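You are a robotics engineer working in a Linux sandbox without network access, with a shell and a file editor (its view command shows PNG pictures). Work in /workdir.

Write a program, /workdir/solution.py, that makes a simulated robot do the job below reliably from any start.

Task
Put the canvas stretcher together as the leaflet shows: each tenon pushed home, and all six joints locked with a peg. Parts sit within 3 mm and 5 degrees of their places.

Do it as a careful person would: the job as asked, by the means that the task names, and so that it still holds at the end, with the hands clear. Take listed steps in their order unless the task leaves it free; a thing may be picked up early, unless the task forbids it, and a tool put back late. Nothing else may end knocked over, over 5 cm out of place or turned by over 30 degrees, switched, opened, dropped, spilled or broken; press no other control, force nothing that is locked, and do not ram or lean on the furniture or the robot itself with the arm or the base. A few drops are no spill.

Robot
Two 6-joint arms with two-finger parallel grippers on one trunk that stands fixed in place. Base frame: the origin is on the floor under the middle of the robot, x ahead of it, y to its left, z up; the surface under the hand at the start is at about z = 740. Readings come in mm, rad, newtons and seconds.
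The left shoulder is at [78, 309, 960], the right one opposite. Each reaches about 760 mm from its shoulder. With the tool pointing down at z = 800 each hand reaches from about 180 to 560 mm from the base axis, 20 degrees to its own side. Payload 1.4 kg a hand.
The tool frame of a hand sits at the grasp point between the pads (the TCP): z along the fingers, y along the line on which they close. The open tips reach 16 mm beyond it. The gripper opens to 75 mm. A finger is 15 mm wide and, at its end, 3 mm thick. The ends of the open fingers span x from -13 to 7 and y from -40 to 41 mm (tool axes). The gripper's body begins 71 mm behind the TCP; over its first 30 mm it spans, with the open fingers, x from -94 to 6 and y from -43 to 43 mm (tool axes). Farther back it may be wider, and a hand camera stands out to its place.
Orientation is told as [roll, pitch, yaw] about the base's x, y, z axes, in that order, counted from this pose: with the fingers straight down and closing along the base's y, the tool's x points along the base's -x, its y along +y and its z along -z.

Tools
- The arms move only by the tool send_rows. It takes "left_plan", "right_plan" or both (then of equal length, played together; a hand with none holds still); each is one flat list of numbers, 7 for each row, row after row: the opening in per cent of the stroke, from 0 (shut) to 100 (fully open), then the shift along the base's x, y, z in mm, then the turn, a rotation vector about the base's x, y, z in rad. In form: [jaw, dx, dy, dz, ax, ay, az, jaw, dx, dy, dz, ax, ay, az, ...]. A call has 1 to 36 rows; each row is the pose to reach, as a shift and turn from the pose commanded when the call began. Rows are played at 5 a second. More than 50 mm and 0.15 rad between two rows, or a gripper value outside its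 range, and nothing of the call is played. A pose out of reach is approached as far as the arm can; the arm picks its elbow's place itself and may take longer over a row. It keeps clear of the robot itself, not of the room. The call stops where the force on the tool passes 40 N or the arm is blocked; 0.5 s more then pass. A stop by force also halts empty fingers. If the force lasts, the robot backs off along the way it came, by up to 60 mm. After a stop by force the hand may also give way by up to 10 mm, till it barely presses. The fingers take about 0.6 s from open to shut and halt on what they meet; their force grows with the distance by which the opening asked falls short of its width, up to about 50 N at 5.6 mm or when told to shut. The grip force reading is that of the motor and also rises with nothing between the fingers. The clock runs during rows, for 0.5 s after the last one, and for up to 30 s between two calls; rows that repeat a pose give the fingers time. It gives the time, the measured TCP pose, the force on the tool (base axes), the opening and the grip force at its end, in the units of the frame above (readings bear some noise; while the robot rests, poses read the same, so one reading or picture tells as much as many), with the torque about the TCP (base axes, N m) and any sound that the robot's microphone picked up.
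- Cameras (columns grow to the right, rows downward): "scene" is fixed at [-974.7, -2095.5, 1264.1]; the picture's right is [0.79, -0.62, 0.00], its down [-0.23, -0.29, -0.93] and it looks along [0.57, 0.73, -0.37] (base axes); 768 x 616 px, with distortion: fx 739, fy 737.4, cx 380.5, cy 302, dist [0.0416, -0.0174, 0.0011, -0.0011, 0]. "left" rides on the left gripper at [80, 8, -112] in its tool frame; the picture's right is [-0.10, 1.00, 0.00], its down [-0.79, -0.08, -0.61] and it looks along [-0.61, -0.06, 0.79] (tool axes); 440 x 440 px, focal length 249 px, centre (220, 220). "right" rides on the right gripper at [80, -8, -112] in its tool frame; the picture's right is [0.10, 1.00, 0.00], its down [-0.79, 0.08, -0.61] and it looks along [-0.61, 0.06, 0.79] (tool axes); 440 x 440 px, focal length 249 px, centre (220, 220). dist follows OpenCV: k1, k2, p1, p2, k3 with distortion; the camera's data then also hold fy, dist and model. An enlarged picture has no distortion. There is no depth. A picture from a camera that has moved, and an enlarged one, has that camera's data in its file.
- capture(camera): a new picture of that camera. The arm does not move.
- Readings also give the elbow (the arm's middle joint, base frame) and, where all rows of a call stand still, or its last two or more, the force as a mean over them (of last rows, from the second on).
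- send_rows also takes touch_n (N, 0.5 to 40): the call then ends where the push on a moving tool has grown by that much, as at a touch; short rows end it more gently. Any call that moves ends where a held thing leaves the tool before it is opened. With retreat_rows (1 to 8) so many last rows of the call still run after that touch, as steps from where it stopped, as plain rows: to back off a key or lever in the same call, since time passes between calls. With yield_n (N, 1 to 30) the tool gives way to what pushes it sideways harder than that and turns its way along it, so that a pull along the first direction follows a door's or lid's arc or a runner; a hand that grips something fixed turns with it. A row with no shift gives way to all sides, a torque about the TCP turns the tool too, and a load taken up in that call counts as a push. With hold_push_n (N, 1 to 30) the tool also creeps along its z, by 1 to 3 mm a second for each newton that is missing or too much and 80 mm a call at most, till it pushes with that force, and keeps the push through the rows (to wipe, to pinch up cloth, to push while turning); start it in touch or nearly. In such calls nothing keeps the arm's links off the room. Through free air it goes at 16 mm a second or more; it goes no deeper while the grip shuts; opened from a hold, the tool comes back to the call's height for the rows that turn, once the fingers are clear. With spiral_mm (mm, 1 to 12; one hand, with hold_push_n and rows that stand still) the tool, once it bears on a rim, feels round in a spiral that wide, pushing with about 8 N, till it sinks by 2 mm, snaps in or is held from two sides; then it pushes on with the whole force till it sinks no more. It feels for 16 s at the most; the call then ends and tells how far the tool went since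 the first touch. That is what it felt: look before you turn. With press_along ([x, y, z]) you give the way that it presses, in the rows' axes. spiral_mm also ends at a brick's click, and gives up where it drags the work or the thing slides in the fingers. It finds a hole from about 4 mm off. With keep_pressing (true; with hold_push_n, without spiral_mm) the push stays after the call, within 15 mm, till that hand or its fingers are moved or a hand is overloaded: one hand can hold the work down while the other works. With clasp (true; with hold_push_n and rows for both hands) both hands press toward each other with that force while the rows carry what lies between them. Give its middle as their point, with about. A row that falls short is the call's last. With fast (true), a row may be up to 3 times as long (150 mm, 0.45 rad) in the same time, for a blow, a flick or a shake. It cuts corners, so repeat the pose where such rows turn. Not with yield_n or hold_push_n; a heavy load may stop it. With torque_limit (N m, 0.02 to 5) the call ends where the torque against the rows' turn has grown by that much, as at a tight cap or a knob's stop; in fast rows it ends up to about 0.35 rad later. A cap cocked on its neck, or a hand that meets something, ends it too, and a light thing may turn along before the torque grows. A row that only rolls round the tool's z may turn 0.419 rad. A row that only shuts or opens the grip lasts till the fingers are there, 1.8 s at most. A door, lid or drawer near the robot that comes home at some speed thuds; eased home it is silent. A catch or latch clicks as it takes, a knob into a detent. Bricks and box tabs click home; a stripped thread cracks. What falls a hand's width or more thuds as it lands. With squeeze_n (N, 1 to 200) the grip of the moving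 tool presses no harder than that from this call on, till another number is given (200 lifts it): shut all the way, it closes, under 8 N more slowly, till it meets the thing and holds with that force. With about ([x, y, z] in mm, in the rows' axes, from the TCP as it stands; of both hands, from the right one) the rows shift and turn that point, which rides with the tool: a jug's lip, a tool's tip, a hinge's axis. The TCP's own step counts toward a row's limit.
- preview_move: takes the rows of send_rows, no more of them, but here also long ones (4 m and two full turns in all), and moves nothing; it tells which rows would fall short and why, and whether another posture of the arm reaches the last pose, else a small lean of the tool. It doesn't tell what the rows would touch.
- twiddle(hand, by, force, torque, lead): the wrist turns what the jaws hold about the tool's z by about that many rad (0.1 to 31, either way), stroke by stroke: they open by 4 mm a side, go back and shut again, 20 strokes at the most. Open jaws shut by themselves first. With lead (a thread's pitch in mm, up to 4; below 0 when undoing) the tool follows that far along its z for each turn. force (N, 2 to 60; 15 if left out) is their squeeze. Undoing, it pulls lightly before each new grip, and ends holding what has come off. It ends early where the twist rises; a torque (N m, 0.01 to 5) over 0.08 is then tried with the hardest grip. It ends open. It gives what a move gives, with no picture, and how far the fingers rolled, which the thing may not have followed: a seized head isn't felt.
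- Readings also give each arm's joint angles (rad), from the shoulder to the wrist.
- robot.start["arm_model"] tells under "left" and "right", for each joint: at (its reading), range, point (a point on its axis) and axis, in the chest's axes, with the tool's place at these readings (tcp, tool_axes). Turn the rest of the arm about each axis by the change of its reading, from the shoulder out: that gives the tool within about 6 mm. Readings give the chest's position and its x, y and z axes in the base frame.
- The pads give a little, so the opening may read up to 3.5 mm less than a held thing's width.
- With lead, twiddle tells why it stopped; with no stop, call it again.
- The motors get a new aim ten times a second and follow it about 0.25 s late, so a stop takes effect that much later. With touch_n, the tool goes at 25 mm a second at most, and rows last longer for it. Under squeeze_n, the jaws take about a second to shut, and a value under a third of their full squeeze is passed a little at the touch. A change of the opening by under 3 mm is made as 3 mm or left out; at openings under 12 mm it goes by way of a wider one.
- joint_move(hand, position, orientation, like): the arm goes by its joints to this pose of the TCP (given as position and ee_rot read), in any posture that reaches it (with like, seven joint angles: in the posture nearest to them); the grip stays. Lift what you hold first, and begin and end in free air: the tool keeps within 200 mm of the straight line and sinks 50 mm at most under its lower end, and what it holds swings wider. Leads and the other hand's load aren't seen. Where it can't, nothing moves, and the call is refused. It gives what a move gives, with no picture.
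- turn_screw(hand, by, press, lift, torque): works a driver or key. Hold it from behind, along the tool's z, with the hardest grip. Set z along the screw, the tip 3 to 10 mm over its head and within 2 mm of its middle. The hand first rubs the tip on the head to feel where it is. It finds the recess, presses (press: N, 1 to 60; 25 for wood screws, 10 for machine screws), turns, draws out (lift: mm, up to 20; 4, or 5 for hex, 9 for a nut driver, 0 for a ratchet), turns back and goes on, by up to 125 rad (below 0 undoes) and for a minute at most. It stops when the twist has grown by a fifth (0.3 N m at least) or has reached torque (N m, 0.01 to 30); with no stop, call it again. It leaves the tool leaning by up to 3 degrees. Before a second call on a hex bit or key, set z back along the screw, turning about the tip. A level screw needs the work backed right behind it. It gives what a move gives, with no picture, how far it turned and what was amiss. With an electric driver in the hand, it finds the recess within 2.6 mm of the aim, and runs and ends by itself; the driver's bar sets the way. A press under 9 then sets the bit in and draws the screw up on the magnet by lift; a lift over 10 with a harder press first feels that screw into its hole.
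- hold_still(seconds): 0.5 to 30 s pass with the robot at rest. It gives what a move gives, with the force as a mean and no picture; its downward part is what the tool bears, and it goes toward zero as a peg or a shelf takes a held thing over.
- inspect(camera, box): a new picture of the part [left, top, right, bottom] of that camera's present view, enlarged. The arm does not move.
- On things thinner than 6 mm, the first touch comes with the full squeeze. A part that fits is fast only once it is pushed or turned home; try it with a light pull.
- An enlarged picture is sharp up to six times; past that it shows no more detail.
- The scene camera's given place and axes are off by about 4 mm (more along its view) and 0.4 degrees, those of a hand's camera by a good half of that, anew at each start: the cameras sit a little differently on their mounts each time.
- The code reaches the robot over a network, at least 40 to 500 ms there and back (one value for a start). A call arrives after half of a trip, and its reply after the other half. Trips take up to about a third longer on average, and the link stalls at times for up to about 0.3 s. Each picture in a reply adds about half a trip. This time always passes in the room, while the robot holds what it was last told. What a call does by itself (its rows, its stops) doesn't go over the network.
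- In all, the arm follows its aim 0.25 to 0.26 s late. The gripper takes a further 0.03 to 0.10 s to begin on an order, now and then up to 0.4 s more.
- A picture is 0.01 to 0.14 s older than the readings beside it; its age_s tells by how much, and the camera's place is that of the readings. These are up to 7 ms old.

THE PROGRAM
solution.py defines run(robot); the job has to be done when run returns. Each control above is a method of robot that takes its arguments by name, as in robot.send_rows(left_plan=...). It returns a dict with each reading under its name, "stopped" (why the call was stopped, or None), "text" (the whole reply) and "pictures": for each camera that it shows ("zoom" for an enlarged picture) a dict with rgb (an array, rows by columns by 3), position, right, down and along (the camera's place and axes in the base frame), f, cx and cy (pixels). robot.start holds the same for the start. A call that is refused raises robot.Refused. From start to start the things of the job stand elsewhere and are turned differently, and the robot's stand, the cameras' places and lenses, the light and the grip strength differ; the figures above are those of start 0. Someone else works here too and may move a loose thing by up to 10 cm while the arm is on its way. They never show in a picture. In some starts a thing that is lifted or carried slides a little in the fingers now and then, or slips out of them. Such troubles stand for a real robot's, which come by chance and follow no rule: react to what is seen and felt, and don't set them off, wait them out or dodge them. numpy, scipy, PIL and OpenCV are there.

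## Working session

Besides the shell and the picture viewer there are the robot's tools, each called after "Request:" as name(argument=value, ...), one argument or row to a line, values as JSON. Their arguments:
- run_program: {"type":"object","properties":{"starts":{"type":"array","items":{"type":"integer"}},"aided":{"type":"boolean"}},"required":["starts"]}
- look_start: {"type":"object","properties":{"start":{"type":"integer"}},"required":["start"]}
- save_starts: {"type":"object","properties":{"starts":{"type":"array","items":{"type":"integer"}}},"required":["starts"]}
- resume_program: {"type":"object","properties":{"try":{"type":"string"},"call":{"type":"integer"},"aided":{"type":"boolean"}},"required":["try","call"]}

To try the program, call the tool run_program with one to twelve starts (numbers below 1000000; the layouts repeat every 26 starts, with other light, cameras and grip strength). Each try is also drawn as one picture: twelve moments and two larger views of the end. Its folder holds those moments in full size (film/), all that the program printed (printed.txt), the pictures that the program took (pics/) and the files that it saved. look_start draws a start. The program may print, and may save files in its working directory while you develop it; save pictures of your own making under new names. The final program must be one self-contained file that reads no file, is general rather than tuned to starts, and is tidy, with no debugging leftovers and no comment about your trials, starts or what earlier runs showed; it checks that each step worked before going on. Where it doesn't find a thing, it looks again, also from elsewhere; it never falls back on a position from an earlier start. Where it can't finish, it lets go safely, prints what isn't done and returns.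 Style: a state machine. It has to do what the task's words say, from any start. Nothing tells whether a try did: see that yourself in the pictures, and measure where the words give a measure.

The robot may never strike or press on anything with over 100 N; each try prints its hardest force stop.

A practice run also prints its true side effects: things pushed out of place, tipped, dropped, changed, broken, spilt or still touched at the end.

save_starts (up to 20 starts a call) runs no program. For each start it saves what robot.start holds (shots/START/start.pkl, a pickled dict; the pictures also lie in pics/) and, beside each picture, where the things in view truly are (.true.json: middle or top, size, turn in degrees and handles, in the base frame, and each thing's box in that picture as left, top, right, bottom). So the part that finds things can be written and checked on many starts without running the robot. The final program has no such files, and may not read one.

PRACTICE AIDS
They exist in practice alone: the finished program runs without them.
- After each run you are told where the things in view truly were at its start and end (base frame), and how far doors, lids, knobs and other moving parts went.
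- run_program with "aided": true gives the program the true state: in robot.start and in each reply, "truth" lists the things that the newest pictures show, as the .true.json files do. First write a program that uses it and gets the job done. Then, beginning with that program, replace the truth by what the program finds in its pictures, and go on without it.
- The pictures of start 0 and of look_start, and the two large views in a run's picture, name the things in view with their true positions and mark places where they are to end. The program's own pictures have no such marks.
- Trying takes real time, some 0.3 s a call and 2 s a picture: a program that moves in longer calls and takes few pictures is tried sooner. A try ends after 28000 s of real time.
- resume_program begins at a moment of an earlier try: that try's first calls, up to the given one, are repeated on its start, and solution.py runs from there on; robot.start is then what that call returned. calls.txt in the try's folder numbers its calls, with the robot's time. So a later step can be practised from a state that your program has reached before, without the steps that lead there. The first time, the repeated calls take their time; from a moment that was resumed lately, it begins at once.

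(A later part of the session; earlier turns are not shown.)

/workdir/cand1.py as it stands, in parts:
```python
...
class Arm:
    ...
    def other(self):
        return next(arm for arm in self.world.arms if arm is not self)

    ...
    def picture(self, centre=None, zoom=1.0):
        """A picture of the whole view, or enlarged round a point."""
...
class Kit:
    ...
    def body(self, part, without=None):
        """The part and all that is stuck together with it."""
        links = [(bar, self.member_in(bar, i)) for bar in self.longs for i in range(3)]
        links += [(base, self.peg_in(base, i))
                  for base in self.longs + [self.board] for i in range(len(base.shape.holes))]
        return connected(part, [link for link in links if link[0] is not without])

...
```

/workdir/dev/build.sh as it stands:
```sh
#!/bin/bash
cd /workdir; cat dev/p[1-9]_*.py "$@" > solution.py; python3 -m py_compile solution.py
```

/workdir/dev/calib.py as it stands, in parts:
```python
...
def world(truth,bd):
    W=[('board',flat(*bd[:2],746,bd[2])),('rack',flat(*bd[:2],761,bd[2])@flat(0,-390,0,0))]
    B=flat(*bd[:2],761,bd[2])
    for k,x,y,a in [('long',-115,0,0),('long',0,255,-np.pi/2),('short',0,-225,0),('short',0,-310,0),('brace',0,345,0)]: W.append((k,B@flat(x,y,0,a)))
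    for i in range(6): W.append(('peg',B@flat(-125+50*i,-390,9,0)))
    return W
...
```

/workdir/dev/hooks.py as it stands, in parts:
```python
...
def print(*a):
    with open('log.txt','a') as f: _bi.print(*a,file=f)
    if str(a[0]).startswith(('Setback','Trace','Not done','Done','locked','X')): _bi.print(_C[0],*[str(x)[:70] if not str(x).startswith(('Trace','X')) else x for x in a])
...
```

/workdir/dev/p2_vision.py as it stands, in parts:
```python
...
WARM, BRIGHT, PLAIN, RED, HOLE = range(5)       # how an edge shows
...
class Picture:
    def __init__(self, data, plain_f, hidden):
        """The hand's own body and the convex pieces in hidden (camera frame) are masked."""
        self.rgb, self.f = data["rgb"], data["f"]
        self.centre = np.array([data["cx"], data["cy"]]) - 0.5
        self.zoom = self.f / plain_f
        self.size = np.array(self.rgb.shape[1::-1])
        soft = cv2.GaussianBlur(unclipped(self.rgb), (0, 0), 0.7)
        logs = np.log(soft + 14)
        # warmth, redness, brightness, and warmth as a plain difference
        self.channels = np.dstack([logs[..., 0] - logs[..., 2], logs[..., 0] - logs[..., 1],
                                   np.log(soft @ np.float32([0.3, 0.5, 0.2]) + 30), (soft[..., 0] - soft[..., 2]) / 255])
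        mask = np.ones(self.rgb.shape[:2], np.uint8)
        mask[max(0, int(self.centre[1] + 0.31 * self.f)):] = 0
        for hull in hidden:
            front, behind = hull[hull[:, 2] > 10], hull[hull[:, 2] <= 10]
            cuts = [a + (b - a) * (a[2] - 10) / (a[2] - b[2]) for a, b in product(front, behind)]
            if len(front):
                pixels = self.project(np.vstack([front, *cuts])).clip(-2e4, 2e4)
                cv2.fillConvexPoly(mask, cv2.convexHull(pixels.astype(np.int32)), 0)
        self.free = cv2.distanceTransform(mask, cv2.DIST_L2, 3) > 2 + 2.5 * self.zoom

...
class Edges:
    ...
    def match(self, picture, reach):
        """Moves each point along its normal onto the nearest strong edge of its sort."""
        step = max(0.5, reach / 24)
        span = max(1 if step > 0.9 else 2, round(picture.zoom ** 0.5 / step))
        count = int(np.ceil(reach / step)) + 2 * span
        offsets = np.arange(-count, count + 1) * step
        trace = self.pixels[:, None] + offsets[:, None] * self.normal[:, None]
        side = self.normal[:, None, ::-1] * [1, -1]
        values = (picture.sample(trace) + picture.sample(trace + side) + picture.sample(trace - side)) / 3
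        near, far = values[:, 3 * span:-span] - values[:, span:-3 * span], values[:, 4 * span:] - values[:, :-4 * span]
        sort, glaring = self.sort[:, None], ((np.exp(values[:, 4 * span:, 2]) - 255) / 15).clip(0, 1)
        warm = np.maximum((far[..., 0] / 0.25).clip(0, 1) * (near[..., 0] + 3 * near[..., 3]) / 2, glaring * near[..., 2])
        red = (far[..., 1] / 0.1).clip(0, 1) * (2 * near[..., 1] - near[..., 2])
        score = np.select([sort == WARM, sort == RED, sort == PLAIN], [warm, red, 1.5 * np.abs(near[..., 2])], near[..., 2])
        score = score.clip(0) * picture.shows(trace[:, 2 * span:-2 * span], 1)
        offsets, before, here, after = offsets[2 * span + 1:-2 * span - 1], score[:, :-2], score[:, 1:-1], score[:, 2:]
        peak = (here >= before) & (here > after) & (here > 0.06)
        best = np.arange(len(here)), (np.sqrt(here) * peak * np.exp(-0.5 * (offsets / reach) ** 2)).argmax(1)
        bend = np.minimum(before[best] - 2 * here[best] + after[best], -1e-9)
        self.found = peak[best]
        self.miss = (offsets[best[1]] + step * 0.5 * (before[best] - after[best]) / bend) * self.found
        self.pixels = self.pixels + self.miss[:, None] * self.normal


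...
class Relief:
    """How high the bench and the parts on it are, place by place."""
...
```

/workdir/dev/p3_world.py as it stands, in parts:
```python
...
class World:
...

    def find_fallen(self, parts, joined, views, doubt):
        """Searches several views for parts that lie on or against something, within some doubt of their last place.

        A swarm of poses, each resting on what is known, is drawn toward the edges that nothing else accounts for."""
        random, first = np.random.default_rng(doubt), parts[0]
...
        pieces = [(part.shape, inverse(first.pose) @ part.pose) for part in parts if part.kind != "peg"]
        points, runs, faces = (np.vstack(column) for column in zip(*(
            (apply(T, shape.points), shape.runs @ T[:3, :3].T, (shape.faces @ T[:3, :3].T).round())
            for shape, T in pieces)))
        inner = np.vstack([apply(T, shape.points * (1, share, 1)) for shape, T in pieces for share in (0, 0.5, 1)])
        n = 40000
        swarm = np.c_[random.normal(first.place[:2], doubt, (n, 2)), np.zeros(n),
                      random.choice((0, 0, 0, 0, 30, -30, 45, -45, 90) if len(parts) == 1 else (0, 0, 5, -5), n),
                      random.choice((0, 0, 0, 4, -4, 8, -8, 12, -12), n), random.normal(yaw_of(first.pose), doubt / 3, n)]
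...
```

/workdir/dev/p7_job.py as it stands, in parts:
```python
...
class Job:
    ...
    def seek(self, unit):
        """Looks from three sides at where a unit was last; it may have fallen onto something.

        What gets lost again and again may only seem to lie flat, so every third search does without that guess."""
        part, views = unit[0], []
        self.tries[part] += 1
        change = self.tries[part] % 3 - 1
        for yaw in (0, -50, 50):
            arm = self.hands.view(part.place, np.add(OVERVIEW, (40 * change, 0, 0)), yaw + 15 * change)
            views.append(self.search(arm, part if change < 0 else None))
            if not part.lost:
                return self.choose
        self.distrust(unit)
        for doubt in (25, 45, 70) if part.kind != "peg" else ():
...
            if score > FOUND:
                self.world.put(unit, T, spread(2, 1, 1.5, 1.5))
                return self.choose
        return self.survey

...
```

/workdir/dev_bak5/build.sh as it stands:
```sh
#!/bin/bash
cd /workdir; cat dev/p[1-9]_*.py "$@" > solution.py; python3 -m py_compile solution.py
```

```bash
cd /workdir && python3 - <<'E'
import sys; sys.path.insert(0,'dev'); from ed import sub
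sub('p3_world.py',
("def find_fallen(self, parts, joined, views, doubt):","def find_fallen(self, parts, relief, views, doubt):"),
("        relief = Relief([part for part in self.parts if part not in parts + joined and part.seen])\n",""),
("each resting on what is known, is drawn","each resting on the relief, is drawn"))
sub('p7_job.py',
("""        for doubt in (25, 45, 70) if part.kind != "peg" else ():
            T, score = self.world.find_fallen(unit, self.kit.body(part), views, doubt)
""","""        joined = unit + self.kit.body(part)
        relief = Relief([other for other in self.world.parts if other.seen and other not in joined])
        for doubt in (25, 45, 70) if part.kind != "peg" else ():
            T, score = self.world.find_fallen(unit, relief, views, doubt)
"""))
sub('p2_vision.py',
("""        sort, glaring = self.sort[:, None], ((np.exp(values[:, 4 * span:, 2]) - 255) / 15).clip(0, 1)
""","""        glaring = ((values[:, 4 * span:, 2] - np.log(255)) / 0.06).clip(0, 1)      # such wood shows by brightness alone
"""),
("""        score = np.select([sort == WARM, sort == RED, sort == PLAIN], [warm, red, 1.5 * np.abs(near[..., 2])], near[..., 2])
""","""        score = np.select([self.sort[:, None] == sort for sort in (WARM, RED, PLAIN)],
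                          [warm, red, 1.5 * np.abs(near[..., 2])], near[..., 2])
"""))
E
dev/build.sh && python3 dev/lint.py; dev/build.sh dev/dbg.py dev/hooks.py
```

```text
undefined set()
used once []
attrs? ['Refused', '_replace', 'as_matrix', 'as_rotvec', 'capture', 'choice', 'default_rng', 'from_euler', 'from_matrix', 'hold', 'query', 'send_rows', 'stop']
long [] lines 1916
```

Request:
run_program(
  starts=[20051,20049,20056,20013,20025,31007,32111,33215,34319,35423,36527,37631],
)

```text
start 20051: the program ran to its end; ended at 1208 s after 663 calls; force stops 0; side effects: none; picture: runs/046_start20051/film.png
truly, at the start (base frame, mm): long stretcher bar middle [445.0, 88.0, 761.0], turned -92.0 degrees; long stretcher bar middle [569.0, 339.0, 761.0], turned 178.0 degrees; short stretcher bar middle [551.0, -141.0, 761.0], turned -92.0 degrees; short stretcher bar middle [548.0, -226.0, 761.0], turned -92.0 degrees; narrow cross brace middle [572.0, 429.0, 761.0], turned -92.0 degrees; locking peg middle [670.0, -310.0, 768.0], turned -92.0 degrees
truly, at the end (base frame, mm): long stretcher bar middle [627.0, -7.0, 761.0], turned 89.0 degrees; long stretcher bar middle [426.0, -4.0, 761.0], turned -91.0 degrees; short stretcher bar middle [523.0, -136.0, 761.0], turned -91.0 degrees; short stretcher bar middle [528.0, 124.0, 761.0], turned 89.0 degrees; narrow cross brace middle [526.0, -6.0, 761.0], turned 89.0 degrees; locking peg middle [622.0, -137.0, 768.0], turned 55.0 degrees; locking peg middle [624.0, -7.0, 768.0], turned 101.0 degrees; locking peg middle [627.0, 123.0, 768.0], turned 100.0 degrees; stretcher work board middle [559.0, 84.0, 755.0], turned -92.0 degrees
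663 Done: all six joints are closed and locked.

start 20049: the program ran to its end; ended at 1188 s after 640 calls; force stops 0; side effects: none; picture: runs/046_start20049/film.png
truly, at the start (base frame, mm): long stretcher bar middle [440.0, 63.0, 761.0], turned -91.0 degrees; long stretcher bar middle [559.0, 316.0, 761.0], turned 179.0 degrees; short stretcher bar middle [551.0, -164.0, 761.0], turned -91.0 degrees; short stretcher bar middle [549.0, -249.0, 761.0], turned -91.0 degrees; narrow cross brace middle [561.0, 406.0, 761.0], turned -91.0 degrees; locking peg middle [673.0, -331.0, 768.0], turned -91.0 degrees
truly, at the end (base frame, mm): long stretcher bar middle [626.0, -3.0, 761.0], turned 89.0 degrees; long stretcher bar middle [425.0, -4.0, 761.0], turned -90.0 degrees; short stretcher bar middle [524.0, -134.0, 761.0], turned -90.0 degrees; short stretcher bar middle [526.0, 126.0, 761.0], turned 90.0 degrees; narrow cross brace middle [525.0, -4.0, 761.0], turned 90.0 degrees; locking peg middle [622.0, -133.0, 768.0], turned 100.0 degrees; locking peg middle [623.0, -3.0, 768.0], turned 101.0 degrees; locking peg middle [426.0, -134.0, 768.0], turned -91.0 degrees; locking peg middle [624.0, 127.0, 768.0], turned 101.0 degrees; stretcher work board middle [555.0, 61.0, 755.0], turned -91.0 degrees
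65 Setback: stopped in row 17 (left hand): the held thing left the tool; the comma
640 Done: all six joints are closed and locked.

start 20056: the program ran to its end; ended at 1679 s after 726 calls; force stops 0; side effects: none; picture: runs/046_start20056/film.png
truly, at the start (base frame, mm): long stretcher bar middle [452.0, 47.0, 761.0], turned -91.0 degrees; long stretcher bar middle [570.0, 301.0, 761.0], turned 179.0 degrees; short stretcher bar middle [564.0, -179.0, 761.0], turned -91.0 degrees; short stretcher bar middle [563.0, -264.0, 761.0], turned -91.0 degrees; narrow cross brace middle [571.0, 391.0, 761.0], turned -91.0 degrees; locking peg middle [537.0, -344.0, 768.0], turned -91.0 degrees; locking peg middle [587.0, -345.0, 768.0], turned -91.0 degrees; locking peg middle [637.0, -345.0, 768.0], turned -91.0 degrees; locking peg middle [687.0, -346.0, 768.0], turned -91.0 degrees
truly, at the end (base frame, mm): long stretcher bar middle [628.0, -13.0, 761.0], turned 86.0 degrees; long stretcher bar middle [427.0, -4.0, 761.0], turned -93.0 degrees; short stretcher bar middle [519.0, -138.0, 761.0], turned -93.0 degrees; short stretcher bar middle [535.0, 121.0, 761.0], turned 87.0 degrees; narrow cross brace middle [528.0, -8.0, 761.0], turned 87.0 degrees; locking peg middle [618.0, -142.0, 768.0], turned 116.0 degrees; locking peg middle [626.0, -13.0, 768.0], turned 76.0 degrees; locking peg middle [422.0, -134.0, 768.0], turned -90.0 degrees; locking peg middle [634.0, 117.0, 768.0], turned 91.0 degrees; stretcher work board middle [567.0, 46.0, 755.0], turned -91.0 degrees
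152 Setback: the long bar is not where it was
726 Done: all six joints are closed and locked.

start 20013: the program ran to its end; ended at 1845 s after 734 calls; force stops 0; side effects: none; picture: runs/046_start20013/film.png
truly, at the start (base frame, mm): long stretcher bar middle [453.0, 65.0, 761.0], turned -91.0 degrees; long stretcher bar middle [572.0, 318.0, 761.0], turned 179.0 degrees; short stretcher bar middle [563.0, -162.0, 761.0], turned -91.0 degrees; short stretcher bar middle [562.0, -247.0, 761.0], turned -91.0 degrees; narrow cross brace middle [574.0, 408.0, 761.0], turned -91.0 degrees; locking peg middle [435.0, -324.0, 768.0], turned -91.0 degrees; locking peg middle [485.0, -325.0, 768.0], turned -91.0 degrees; locking peg middle [535.0, -326.0, 768.0], turned -91.0 degrees; locking peg middle [585.0, -327.0, 768.0], turned -91.0 degrees; locking peg middle [635.0, -328.0, 768.0], turned -91.0 degrees; locking peg middle [685.0, -329.0, 768.0], turned -91.0 degrees; stretcher work board middle [568.0, 63.0, 755.0], turned -91.0 degrees
truly, at the end (base frame, mm): long stretcher bar middle [630.0, 2.0, 761.0], turned 91.0 degrees; long stretcher bar middle [429.0, -2.0, 761.0], turned -89.0 degrees; short stretcher bar middle [531.0, -130.0, 761.0], turned -89.0 degrees; short stretcher bar middle [528.0, 129.0, 761.0], turned 91.0 degrees; narrow cross brace middle [530.0, 0.0, 761.0], turned 91.0 degrees; locking peg middle [630.0, -128.0, 768.0], turned 125.0 degrees; locking peg middle [628.0, 2.0, 768.0], turned 102.0 degrees; locking peg middle [432.0, -2.0, 768.0], turned -91.0 degrees; locking peg middle [433.0, -132.0, 768.0], turned -93.0 degrees; locking peg middle [626.0, 131.0, 768.0], turned 83.0 degrees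; stretcher work board middle [567.0, 63.0, 755.0], turned -91.0 degrees
114 Setback: the short bar is not where it was
148 Setback: the long bar is not where it was
171 Setback: the long bar is not where it was
190 Setback: the long bar is not where it was
734 Done: all six joints are closed and locked.

start 20025: the program ran to its end; ended at 1219 s after 634 calls; force stops 0; side effects: none; picture: runs/046_start20025/film.png
truly, at the start (base frame, mm): long stretcher bar middle [445.0, 88.0, 761.0], turned -92.0 degrees; long stretcher bar middle [569.0, 339.0, 761.0], turned 178.0 degrees; short stretcher bar middle [551.0, -141.0, 761.0], turned -92.0 degrees; short stretcher bar middle [548.0, -226.0, 761.0], turned -92.0 degrees; narrow cross brace middle [572.0, 429.0, 761.0], turned -92.0 degrees; locking peg middle [420.0, -301.0, 768.0], turned -92.0 degrees; locking peg middle [470.0, -303.0, 768.0], turned -92.0 degrees; locking peg middle [520.0, -305.0, 768.0], turned -92.0 degrees; locking peg middle [570.0, -307.0, 768.0], turned -92.0 degrees; locking peg middle [620.0, -308.0, 768.0], turned -92.0 degrees; locking peg middle [670.0, -310.0, 768.0], turned -92.0 degrees; stretcher work board middle [559.0, 84.0, 755.0], turned -92.0 degrees
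truly, at the end (base frame, mm): long stretcher bar middle [631.0, -5.0, 761.0], turned 88.0 degrees; long stretcher bar middle [430.0, 0.0, 761.0], turned -92.0 degrees; short stretcher bar middle [525.0, -132.0, 761.0], turned -91.0 degrees; short stretcher bar middle [535.0, 128.0, 761.0], turned 89.0 degrees; narrow cross brace middle [530.0, -2.0, 761.0], turned 89.0 degrees; locking peg middle [624.0, -135.0, 768.0], turned 99.0 degrees; locking peg middle [437.0, 131.0, 768.0], turned -73.0 degrees; locking peg middle [628.0, -5.0, 768.0], turned 99.0 degrees; locking peg middle [432.0, 1.0, 768.0], turned -93.0 degrees; locking peg middle [428.0, -129.0, 768.0], turned -93.0 degrees; locking peg middle [633.0, 125.0, 768.0], turned 99.0 degrees; stretcher work board middle [559.0, 84.0, 755.0], turned -92.0 degrees
634 Done: all six joints are closed and locked.

start 31007: the program ran to its end; ended at 1316 s after 653 calls; force stops 0; side effects: none; picture: runs/046_start31007/film.png
truly, at the start (base frame, mm): long stretcher bar middle [450.0, 40.0, 761.0], turned -92.0 degrees; long stretcher bar middle [573.0, 291.0, 761.0], turned 178.0 degrees; short stretcher bar middle [558.0, -189.0, 761.0], turned -92.0 degrees; short stretcher bar middle [555.0, -274.0, 761.0], turned -92.0 degrees; narrow cross brace middle [576.0, 381.0, 761.0], turned -92.0 degrees; locking peg middle [428.0, -350.0, 768.0], turned -92.0 degrees; locking peg middle [478.0, -351.0, 768.0], turned -92.0 degrees; locking peg middle [528.0, -353.0, 768.0], turned -92.0 degrees; locking peg middle [578.0, -355.0, 768.0], turned -92.0 degrees; locking peg middle [628.0, -356.0, 768.0], turned -92.0 degrees; locking peg middle [677.0, -358.0, 768.0], turned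 -92.0 degrees
truly, at the end (base frame, mm): long stretcher bar middle [637.0, 1.0, 761.0], turned 88.0 degrees; long stretcher bar middle [436.0, 6.0, 761.0], turned -92.0 degrees; short stretcher bar middle [531.0, -126.0, 761.0], turned -91.0 degrees; short stretcher bar middle [541.0, 133.0, 761.0], turned 89.0 degrees; narrow cross brace middle [536.0, 3.0, 761.0], turned 89.0 degrees; locking peg middle [629.0, -128.0, 768.0], turned 122.0 degrees; locking peg middle [634.0, 1.0, 768.0], turned 99.0 degrees; locking peg middle [438.0, 6.0, 768.0], turned -93.0 degrees; locking peg middle [433.0, -124.0, 768.0], turned -93.0 degrees; locking peg middle [639.0, 131.0, 768.0], turned 77.0 degrees
653 Done: all six joints are closed and locked.

start 32111: the program ran to its end; ended at 1252 s after 613 calls; force stops 0; side effects: none; picture: runs/046_start32111/film.png
truly, at the start (base frame, mm): long stretcher bar middle [451.0, 43.0, 761.0], turned -92.0 degrees; long stretcher bar middle [574.0, 294.0, 761.0], turned 178.0 degrees; short stretcher bar middle [560.0, -185.0, 761.0], turned -92.0 degrees; short stretcher bar middle [557.0, -270.0, 761.0], turned -92.0 degrees; narrow cross brace middle [576.0, 384.0, 761.0], turned -92.0 degrees; locking peg middle [680.0, -354.0, 768.0], turned -92.0 degrees
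truly, at the end (base frame, mm): long stretcher bar middle [630.0, -7.0, 761.0], turned 90.0 degrees; long stretcher bar middle [429.0, -11.0, 761.0], turned -90.0 degrees; short stretcher bar middle [530.0, -139.0, 761.0], turned -89.0 degrees; short stretcher bar middle [528.0, 121.0, 761.0], turned 91.0 degrees; narrow cross brace middle [529.0, -9.0, 761.0], turned 91.0 degrees; locking peg middle [628.0, -137.0, 768.0], turned 124.0 degrees; locking peg middle [627.0, -7.0, 768.0], turned 79.0 degrees; locking peg middle [431.0, -140.0, 768.0], turned -92.0 degrees; locking peg middle [627.0, 123.0, 768.0], turned 80.0 degrees
613 Done: all six joints are closed and locked.

start 33215: the program ran to its end; ended at 1262 s after 645 calls; force stops 0; side effects: none; picture: runs/046_start33215/film.png
truly, at the start (base frame, mm): long stretcher bar middle [454.0, 39.0, 761.0], turned -91.0 degrees; long stretcher bar middle [574.0, 292.0, 761.0], turned 179.0 degrees; short stretcher bar middle [564.0, -188.0, 761.0], turned -91.0 degrees; short stretcher bar middle [562.0, -273.0, 761.0], turned -91.0 degrees; narrow cross brace middle [576.0, 382.0, 761.0], turned -91.0 degrees; locking peg middle [436.0, -351.0, 768.0], turned -91.0 degrees; locking peg middle [486.0, -352.0, 768.0], turned -91.0 degrees; locking peg middle [536.0, -353.0, 768.0], turned -91.0 degrees; locking peg middle [586.0, -354.0, 768.0], turned -91.0 degrees; locking peg middle [636.0, -355.0, 768.0], turned -91.0 degrees; locking peg middle [686.0, -356.0, 768.0], turned -91.0 degrees
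truly, at the end (base frame, mm): long stretcher bar middle [634.0, -7.0, 761.0], turned 89.0 degrees; long stretcher bar middle [433.0, -5.0, 761.0], turned -91.0 degrees; short stretcher bar middle [531.0, -136.0, 761.0], turned -91.0 degrees; short stretcher bar middle [536.0, 124.0, 761.0], turned 89.0 degrees; narrow cross brace middle [534.0, -6.0, 761.0], turned 89.0 degrees; locking peg middle [629.0, -137.0, 768.0], turned 103.0 degrees; locking peg middle [632.0, -7.0, 768.0], turned 100.0 degrees; locking peg middle [436.0, -5.0, 768.0], turned -91.0 degrees; locking peg middle [433.0, -135.0, 768.0], turned -91.0 degrees; locking peg middle [635.0, 122.0, 768.0], turned 82.0 degrees
185 Setback: stopped in row 6 (left hand): the held thing left the tool; the comman
645 Done: all six joints are closed and locked.

start 34319: the program ran to its end; ended at 1391 s after 647 calls; force stops 0; side effects: none; picture: runs/046_start34319/film.png
truly, at the start (base frame, mm): long stretcher bar middle [450.0, 60.0, 761.0], turned -90.0 degrees; long stretcher bar middle [565.0, 315.0, 761.0], turned 180.0 degrees; short stretcher bar middle [565.0, -165.0, 761.0], turned -90.0 degrees; short stretcher bar middle [565.0, -250.0, 761.0], turned -90.0 degrees; narrow cross brace middle [565.0, 405.0, 761.0], turned -90.0 degrees; locking peg middle [440.0, -330.0, 768.0], turned -90.0 degrees; locking peg middle [490.0, -330.0, 768.0], turned -90.0 degrees; locking peg middle [540.0, -330.0, 768.0], turned -90.0 degrees; locking peg middle [590.0, -330.0, 768.0], turned -90.0 degrees; locking peg middle [640.0, -330.0, 768.0], turned -90.0 degrees; locking peg middle [690.0, -330.0, 768.0], turned -90.0 degrees
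truly, at the end (base frame, mm): long stretcher bar middle [632.0, -6.0, 761.0], turned 88.0 degrees; long stretcher bar middle [431.0, 0.0, 761.0], turned -92.0 degrees; short stretcher bar middle [526.0, -133.0, 761.0], turned -92.0 degrees; short stretcher bar middle [537.0, 127.0, 761.0], turned 88.0 degrees; narrow cross brace middle [532.0, -3.0, 761.0], turned 88.0 degrees; locking peg middle [624.0, -136.0, 768.0], turned 122.0 degrees; locking peg middle [438.0, 129.0, 768.0], turned -60.0 degrees; locking peg middle [630.0, -6.0, 768.0], turned 99.0 degrees; locking peg middle [433.0, -1.0, 768.0], turned -90.0 degrees; locking peg middle [429.0, -130.0, 768.0], turned -90.0 degrees; locking peg middle [635.0, 124.0, 768.0], turned 94.0 degrees; stretcher work board middle [565.0, 60.0, 755.0], turned -90.0 degrees
647 Done: all six joints are closed and locked.

start 35423: the program ran to its end; ended at 1277 s after 665 calls; force stops 0; side effects: none; picture: runs/046_start35423/film.png
truly, at the start (base frame, mm): long stretcher bar middle [453.0, 41.0, 761.0], turned -90.0 degrees; long stretcher bar middle [568.0, 296.0, 761.0], turned -180.0 degrees; short stretcher bar middle [569.0, -184.0, 761.0], turned -90.0 degrees; short stretcher bar middle [569.0, -269.0, 761.0], turned -90.0 degrees; narrow cross brace middle [568.0, 386.0, 761.0], turned -90.0 degrees; locking peg middle [494.0, -349.0, 768.0], turned -90.0 degrees; locking peg middle [544.0, -349.0, 768.0], turned -90.0 degrees; locking peg middle [644.0, -349.0, 768.0], turned -90.0 degrees; locking peg middle [694.0, -349.0, 768.0], turned -90.0 degrees
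truly, at the end (base frame, mm): long stretcher bar middle [636.0, -4.0, 761.0], turned 90.0 degrees; long stretcher bar middle [436.0, -7.0, 761.0], turned -89.0 degrees; short stretcher bar middle [537.0, -135.0, 761.0], turned -89.0 degrees; short stretcher bar middle [535.0, 125.0, 761.0], turned 91.0 degrees; narrow cross brace middle [536.0, -5.0, 761.0], turned 91.0 degrees; locking peg middle [635.0, -134.0, 768.0], turned 124.0 degrees; locking peg middle [634.0, -4.0, 768.0], turned 102.0 degrees; locking peg middle [438.0, -7.0, 768.0], turned -89.0 degrees; locking peg middle [439.0, -137.0, 768.0], turned -89.0 degrees; locking peg middle [633.0, 126.0, 768.0], turned 98.0 degrees; stretcher work board middle [568.0, 41.0, 755.0], turned -90.0 degrees
665 Done: all six joints are closed and locked.

start 36527: the program ran to its end; ended at 1517 s after 733 calls; force stops 0; side effects: none; picture: runs/046_start36527/film.png
truly, at the start (base frame, mm): long stretcher bar middle [450.0, 60.0, 761.0], turned -90.0 degrees; long stretcher bar middle [565.0, 315.0, 761.0], turned 180.0 degrees; short stretcher bar middle [565.0, -165.0, 761.0], turned -90.0 degrees; short stretcher bar middle [565.0, -250.0, 761.0], turned -90.0 degrees; narrow cross brace middle [565.0, 405.0, 761.0], turned -90.0 degrees; locking peg middle [440.0, -330.0, 768.0], turned -90.0 degrees; locking peg middle [490.0, -330.0, 768.0], turned -90.0 degrees; locking peg middle [540.0, -330.0, 768.0], turned -90.0 degrees; locking peg middle [590.0, -330.0, 768.0], turned -90.0 degrees; locking peg middle [640.0, -330.0, 768.0], turned -90.0 degrees; locking peg middle [690.0, -330.0, 768.0], turned -90.0 degrees
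truly, at the end (base frame, mm): long stretcher bar middle [635.0, 19.0, 761.0], turned 92.0 degrees; long stretcher bar middle [434.0, 10.0, 761.0], turned -88.0 degrees; short stretcher bar middle [539.0, -115.0, 761.0], turned -87.0 degrees; short stretcher bar middle [530.0, 145.0, 761.0], turned 93.0 degrees; narrow cross brace middle [535.0, 15.0, 761.0], turned 93.0 degrees; locking peg middle [637.0, -110.0, 768.0], turned 126.0 degrees; locking peg middle [433.0, 141.0, 768.0], turned -60.0 degrees; locking peg middle [633.0, 20.0, 768.0], turned 103.0 degrees; locking peg middle [436.0, 10.0, 768.0], turned -90.0 degrees; locking peg middle [440.0, -119.0, 768.0], turned -90.0 degrees; locking peg middle [628.0, 149.0, 768.0], turned 81.0 degrees; stretcher work board middle [565.0, 60.0, 755.0], turned -90.0 degrees
36 Setback: the short bar is not where it was
187 Setback: stopped in row 5 (left hand): the held thing left the tool; the comman
733 Done: all six joints are closed and locked.

start 37631: the program ran to its end; ended at 1583 s after 668 calls; force stops 0; side effects: none; picture: runs/046_start37631/film.png
truly, at the start (base frame, mm): long stretcher bar middle [447.0, 66.0, 761.0], turned -92.0 degrees; long stretcher bar middle [570.0, 317.0, 761.0], turned 178.0 degrees; short stretcher bar middle [555.0, -163.0, 761.0], turned -92.0 degrees; short stretcher bar middle [553.0, -248.0, 761.0], turned -92.0 degrees; narrow cross brace middle [573.0, 407.0, 761.0], turned -92.0 degrees; locking peg middle [425.0, -324.0, 768.0], turned -92.0 degrees; locking peg middle [475.0, -326.0, 768.0], turned -92.0 degrees; locking peg middle [525.0, -327.0, 768.0], turned -92.0 degrees; locking peg middle [575.0, -329.0, 768.0],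 turned -92.0 degrees; locking peg middle [625.0, -330.0, 768.0], turned -92.0 degrees; locking peg middle [675.0, -332.0, 768.0], turned -92.0 degrees
truly, at the end (base frame, mm): long stretcher bar middle [636.0, -10.0, 761.0], turned 88.0 degrees; long stretcher bar middle [436.0, -6.0, 761.0], turned -92.0 degrees; short stretcher bar middle [532.0, -138.0, 761.0], turned -91.0 degrees; short stretcher bar middle [540.0, 122.0, 761.0], turned 89.0 degrees; narrow cross brace middle [536.0, -8.0, 761.0], turned 89.0 degrees; locking peg middle [630.0, -140.0, 768.0], turned 122.0 degrees; locking peg middle [442.0, 124.0, 768.0], turned -62.0 degrees; locking peg middle [634.0, -10.0, 768.0], turned 99.0 degrees; locking peg middle [438.0, -6.0, 768.0], turned -89.0 degrees; locking peg middle [434.0, -136.0, 768.0], turned -92.0 degrees; locking peg middle [638.0, 120.0, 768.0], turned 85.0 degrees; stretcher work board middle [562.0, 62.0, 755.0], turned -92.0 degrees
585 Setback: the peg is not between the fingers
668 Done: all six joints are closed and locked.
```

```bash
cd /workdir && cp -r dev dev_bak6 && for s in 20013 20056; do echo "-- $s"; grep -B2 -A7 "lost: \['" runs/046_start$s/log.txt | grep -v "recover\|choose" | sed -E 's/ \| -?0\.0 -?0\.0//g; s/ 761\.0//g' | cut -c1-125 | head -48; done; echo; grep -B6 -A5 "Setback" runs/046_start37631/log.txt | cut -c1-130
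```

```text
-- 20013
== call 111 t 288 move s4+0[555.8 -245.2 179.2] right hold [0.0 0.0 10.5 | 180.0 22.0 -0.0] -> [574.7 -136.3 178.9]
     take s4 right [0.0 0.0 10.5 | 180.0 22.0 -0.0]
   SORTED OUT, lost: ['s4']
  47 R take<carry<move 
Setback: the short bar is not where it was
== call 114 t 298 seek s4+0[555.4 -245.5 179.2]
  48 R search<seek 
     found s4 [607.7 -205.9 177.7] 80 0.99
--
== call 135 t 343 fit s4[575.8 -137.0 179.1] L1[433.3 -4.0 -91.1] 2
     take s4 right [55.0 -0.0 10.5 | 180.0 16.0 -0.0]
   SORTED OUT, lost: ['L1']
  57 R take<join<fit s4:120/0.97(31/1.0)
  58 R take s4:116/0.99(29/1.0)
  59 R take s4:105/0.98(24/1.0)
  60 R take<join<fit s4:80/0.98(25/1.0)
     gap 39.8 in hand [55.0 -0.4 10.7 | -180.0 16.4 -0.1]
  61 L holding_down<__enter__<join<fit 
Setback: the long bar is not where it was
--
== call 151 t 382 seek L1+0[433.1 -4.2 -91.1]
   SORTED OUT, lost: ['L1', 's3']
  62 R search<seek s4:34/0.80(8/0.9)
     found L1 [433.9 -3.8 -91.1] 177 0.87
== call 154 t 392 seek s3+0[535.5 123.7 178.8]
  63 L search<seek 
     found s3 [536.2 124.0 178.8] 79 1.00
--
   SORTED OUT, lost: []
  65 R take L1:54/0.56(5/1.0) s4:118/0.97(29/1.0)
   SORTED OUT, lost: ['L1']
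  66 R take s4:108/0.97(25/0.9)
  67 R take<join<fit s4:82/0.98(26/1.0)
     gap 39.8 in hand [53.7 -0.4 10.7 | 179.7 16.7 -0.3]
  68 L holding_down<__enter__<join<fit 
Setback: the long bar is not where it was
--
== call 177 t 464 fit s4[575.3 -135.7 179.2] L1[433.6 -3.1 -91.1] 2
     take s4 right [55.0 -0.0 10.5 | 180.0 16.0 -0.0]
   SORTED OUT, lost: ['L1']
  70 R take<join<fit s4:119/1.00(30/1.0)
  71 R take s4:118/0.99(29/1.0)
  72 R take s4:109/0.96(25/0.9)
  73 R take<join<fit s4:81/0.99(25/1.0)
     gap 39.8 in hand [54.2 -0.5 11.1 | 179.8 16.3 -0.7]
  74 L holding_down<__enter__<join<fit 
Setback: the long bar is not where it was
--
-- 20056
     take s4 left [0.0 0.0 10.5 | 180.0 28.0 180.0]
  24 L take<carry<move s3:36/0.65(6/0.8) s4:93/1.00(14/1.0)
   SORTED OUT, lost: ['s3']
  25 L take s4:117/0.99(14/0.9)
  26 L take s4:112/0.96(15/0.8)
  27 L take s4:114/0.96(15/0.8)
  28 L take<carry<move s4:93/0.96(15/0.8)
     gap 39.2 in hand [0.8 0.6 11.4 | 179.9 28.0 179.8]
  29 L check_hold<_c<carry<move s4:92/0.90(14/0.5)
  30 L check_hold<_c<carry<move s4:78/0.99(6/0.8)
--
  59 R take s3:123/0.99(34/1.0)
  60 R take s3:108/0.99(25/1.0)
   SORTED OUT, lost: ['L1']
  61 R take<join<fit s3:81/0.98(25/1.0)
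     gap 39.8 in hand [-53.7 1.5 9.9 | 180.0 16.6 -179.8]
  62 L holding_down<__enter__<join<fit 
Setback: the long bar is not where it was
== call 155 t 382 seek L1+0[438.5 0.6 -90.3]

== call 578 t 1365 choose L1[637.1 -8.3 761.0 | -0.0 0.0 88.7] gaps -0.0 -0.0 -0.0 pegs -0.0 0.0 0.0 L2[437.2 -4.3 761.0 | -0.0 -0
== call 578 t 1365 lock L2[437.2 -3.7 761.0 | 0.0 -0.0 -91.3] 1
     take p9 right [20.7 0.0 4.5 | 180.0 -74.0 180.0]
  260 R take<take_peg<lock p9:14/1.00(5/1.0)
  261 R take p9:15/1.00(5/1.0)
  262 R take p9:17/1.00(5/1.0)
Setback: the peg is not between the fingers
== call 585 t 1384 recover
== call 586 t 1386 choose L1[636.1 -7.6 761.0 | -0.0 0.0 88.8] gaps 0.1 0.1 0.0 pegs -0.0 0.0 0.0 L2[435.7 -3.7 761.0 | 0.0 -0.0 -
== call 586 t 1386 lock L2[436.1 -3.2 761.0 | 0.0 -0.0 -91.2] 1
     take p9 right [20.7 0.0 4.5 | 180.0 -74.0 180.0]
  263 R take<take_peg<lock p9:14/1.00(5/1.0)
```

```bash
cd /workdir && python3 - <<'E'
import cv2,numpy as np
L=[('20013',64),('20013',65),('20056',60),('20056',24)]
ims=[cv2.resize(cv2.imread('runs/046_start%s/o%03d.jpg'%k)[330:],None,fx=.75,fy=.75,interpolation=cv2.INTER_AREA) for k in L]
cv2.imwrite('/tmp/m.png',np.vstack([np.hstack(ims[:2]),np.hstack(ims[2:])]))
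E
grep " 6[3-6] R\| 5[5-7] R" runs/046_start20013/log.txt | cut -c1-120; grep " 5[7-9] R\| 6[01] R" runs/046_start20056/log.txt | cut -c1-120
```

```text
  55 R set_down<move bd0:28/0.78(25/0.8) s4:80/0.98(6/0.8)
  56 R set_down<move s4:97/1.00(14/1.0)
  57 R take<join<fit s4:120/0.97(31/1.0)
  64 R take<join<fit s4:120/1.00(31/1.0)
  65 R take L1:54/0.56(5/1.0) s4:118/0.97(29/1.0)
  66 R take s4:108/0.97(25/0.9)
  57 R set_down<move s3:101/1.00(14/1.0)
  58 R take<join<fit s3:121/1.00(31/1.0)
  59 R take s3:123/0.99(34/1.0)
  60 R take s3:108/0.99(25/1.0)
  61 R take<join<fit s3:81/0.98(25/1.0)
```

View /tmp/m.png

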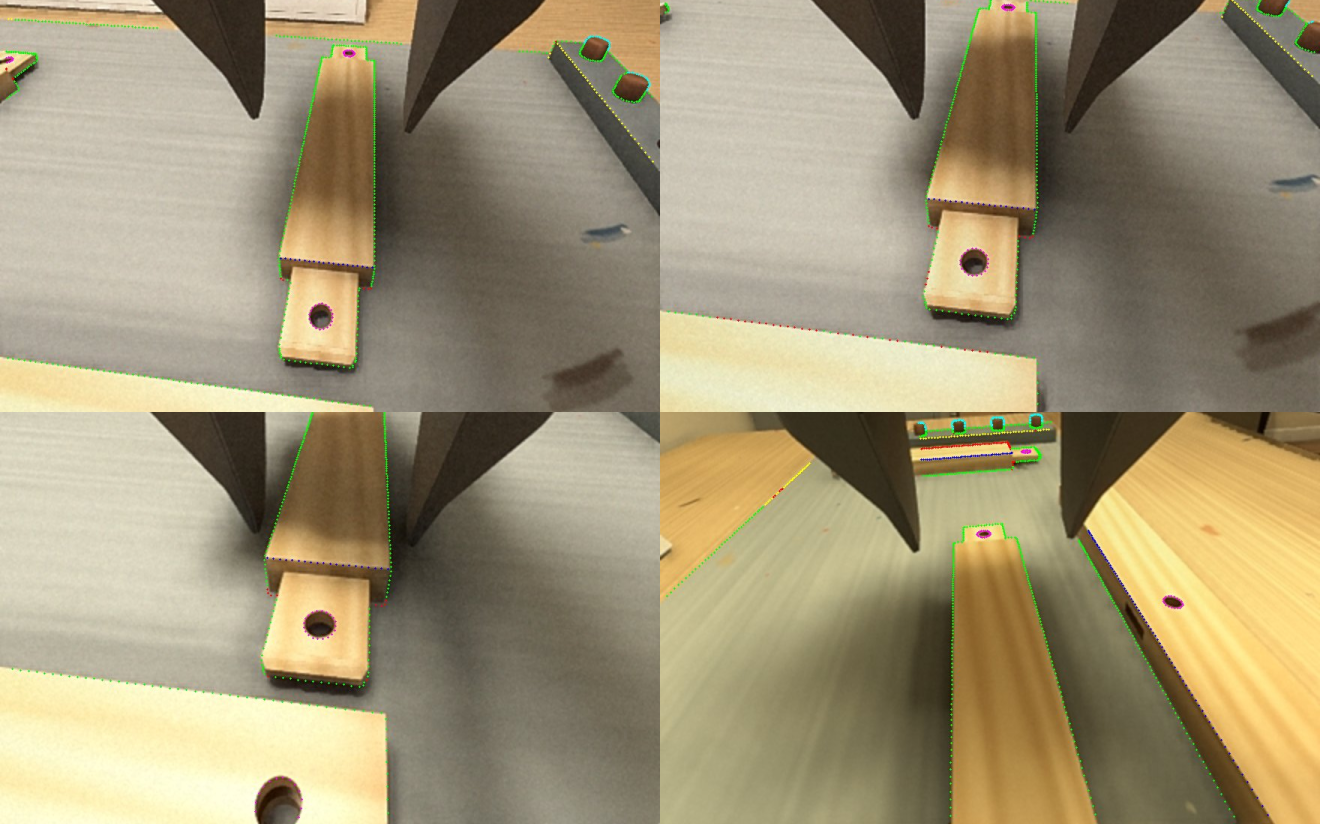

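```bash
cd /workdir && python3 - <<'E'
import cv2,numpy as np
def px(run,n,pts):
    a=cv2.GaussianBlur(cv2.imread('runs/046_start%s/o%03d.jpg'%(run,n)),(0,0),2)[...,::-1]
    print(run,n,[tuple(int(v) for v in a[y,x]) for x,y in pts])
px('20013',65,[(200,790),(200,750),(350,815),(350,770),(60,780),(480,840)])
px('20013',66,[(200,720),(200,740),(200,660),(350,740),(350,690)])
px('20056',61,[(200,690),(200,720),(200,630),(350,720),(350,660),(60,700)])
px('20056',24,[(400,385),(440,383),(400,372),(760,560)])
E
```

```text
20013 65 [(235, 232, 190), (171, 165, 151), (236, 235, 199), (149, 143, 131), (234, 222, 172), (237, 218, 168)]
20013 66 [(230, 227, 189), (228, 224, 178), (171, 165, 153), (231, 231, 195), (128, 121, 111)]
20056 61 [(168, 161, 140), (227, 220, 174), (180, 175, 155), (227, 224, 182), (187, 180, 122), (224, 214, 161)]
20056 24 [(232, 212, 142), (223, 204, 149), (124, 77, 42), (249, 216, 129)]
```

```bash
cd /workdir && python3 - <<'E'
import sys; sys.path.insert(0,'dev'); from ed import sub
sub('p2_vision.py',
("""        mask = np.ones(self.rgb.shape[:2], np.uint8)
""","""        self.glare = np.percentile(self.channels[..., 2], 99) - 0.2     # wood brighter than this may have lost its colour
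        mask = np.ones(self.rgb.shape[:2], np.uint8)
"""),
("""        glaring = ((values[:, 4 * span:, 2] - np.log(255)) / 0.06).clip(0, 1)      # such wood shows by brightness alone
""","""        glaring = ((values[:, 4 * span:, 2] - picture.glare) / 0.08).clip(0, 1) * (1 + 2 * far[..., 0]).clip(0, 1)
"""))
E
dev/build.sh && python3 dev/lint.py | tail -1; dev/build.sh dev/dbg.py dev/hooks.py
cat > dev/stat.sh <<'E'
#!/bin/bash
for d in runs/$1_start*; do echo "$(basename $d) looks $(grep -cE '^  [0-9]+ [LR] ' $d/log.txt) sorted $(grep -c 'SORTED' $d/log.txt) lost $(grep -c "lost: \['" $d/log.txt) weak $(grep -oE '[Lsr][0-9]:[0-9]{2,}/0\.[0-6]' $d/log.txt | wc -l) servo $(grep -c 'servo failed' $d/log.txt) setbacks $(grep -c Setback $d/log.txt) $(tail -1 $d/log.txt | cut -c1-12)"; done
E
chmod +x dev/stat.sh; dev/stat.sh 046; dev/stat.sh 044 | grep "6234\|20038\|20048\|20024"
```

```text
long [] lines 1917
046_start20013 looks 324 sorted 9 lost 6 weak 22 servo 3 setbacks 4 Done: all si
046_start20025 looks 283 sorted 1 lost 0 weak 4 servo 1 setbacks 0 Done: all si
046_start20049 looks 287 sorted 2 lost 0 weak 2 servo 1 setbacks 1 Done: all si
046_start20051 looks 301 sorted 1 lost 0 weak 1 servo 4 setbacks 0 Done: all si
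046_start20056 looks 333 sorted 5 lost 2 weak 6 servo 5 setbacks 1 Done: all si
046_start31007 looks 295 sorted 2 lost 0 weak 5 servo 3 setbacks 0 Done: all si
046_start32111 looks 270 sorted 2 lost 0 weak 11 servo 0 setbacks 0 Done: all si
046_start33215 looks 289 sorted 0 lost 0 weak 11 servo 0 setbacks 1 Done: all si
046_start34319 looks 295 sorted 3 lost 0 weak 4 servo 3 setbacks 0 Done: all si
046_start35423 looks 299 sorted 5 lost 2 weak 2 servo 1 setbacks 0 Done: all si
046_start36527 looks 344 sorted 2 lost 1 weak 17 servo 5 setbacks 2 Done: all si
046_start37631 looks 300 sorted 3 lost 0 weak 4 servo 3 setbacks 1 Done: all si
044_start20024 looks 321 sorted 5 lost 2 weak 12 servo 1 setbacks 1 Done: all si
044_start20038 looks 276 sorted 2 lost 0 weak 2 servo 0 setbacks 0 Done: all si
044_start20048 looks 333 sorted 0 lost 0 weak 12 servo 3 setbacks 1 Done: all si
044_start6234 looks 297 sorted 1 lost 0 weak 7 servo 5 setbacks 0 Done: all si
```

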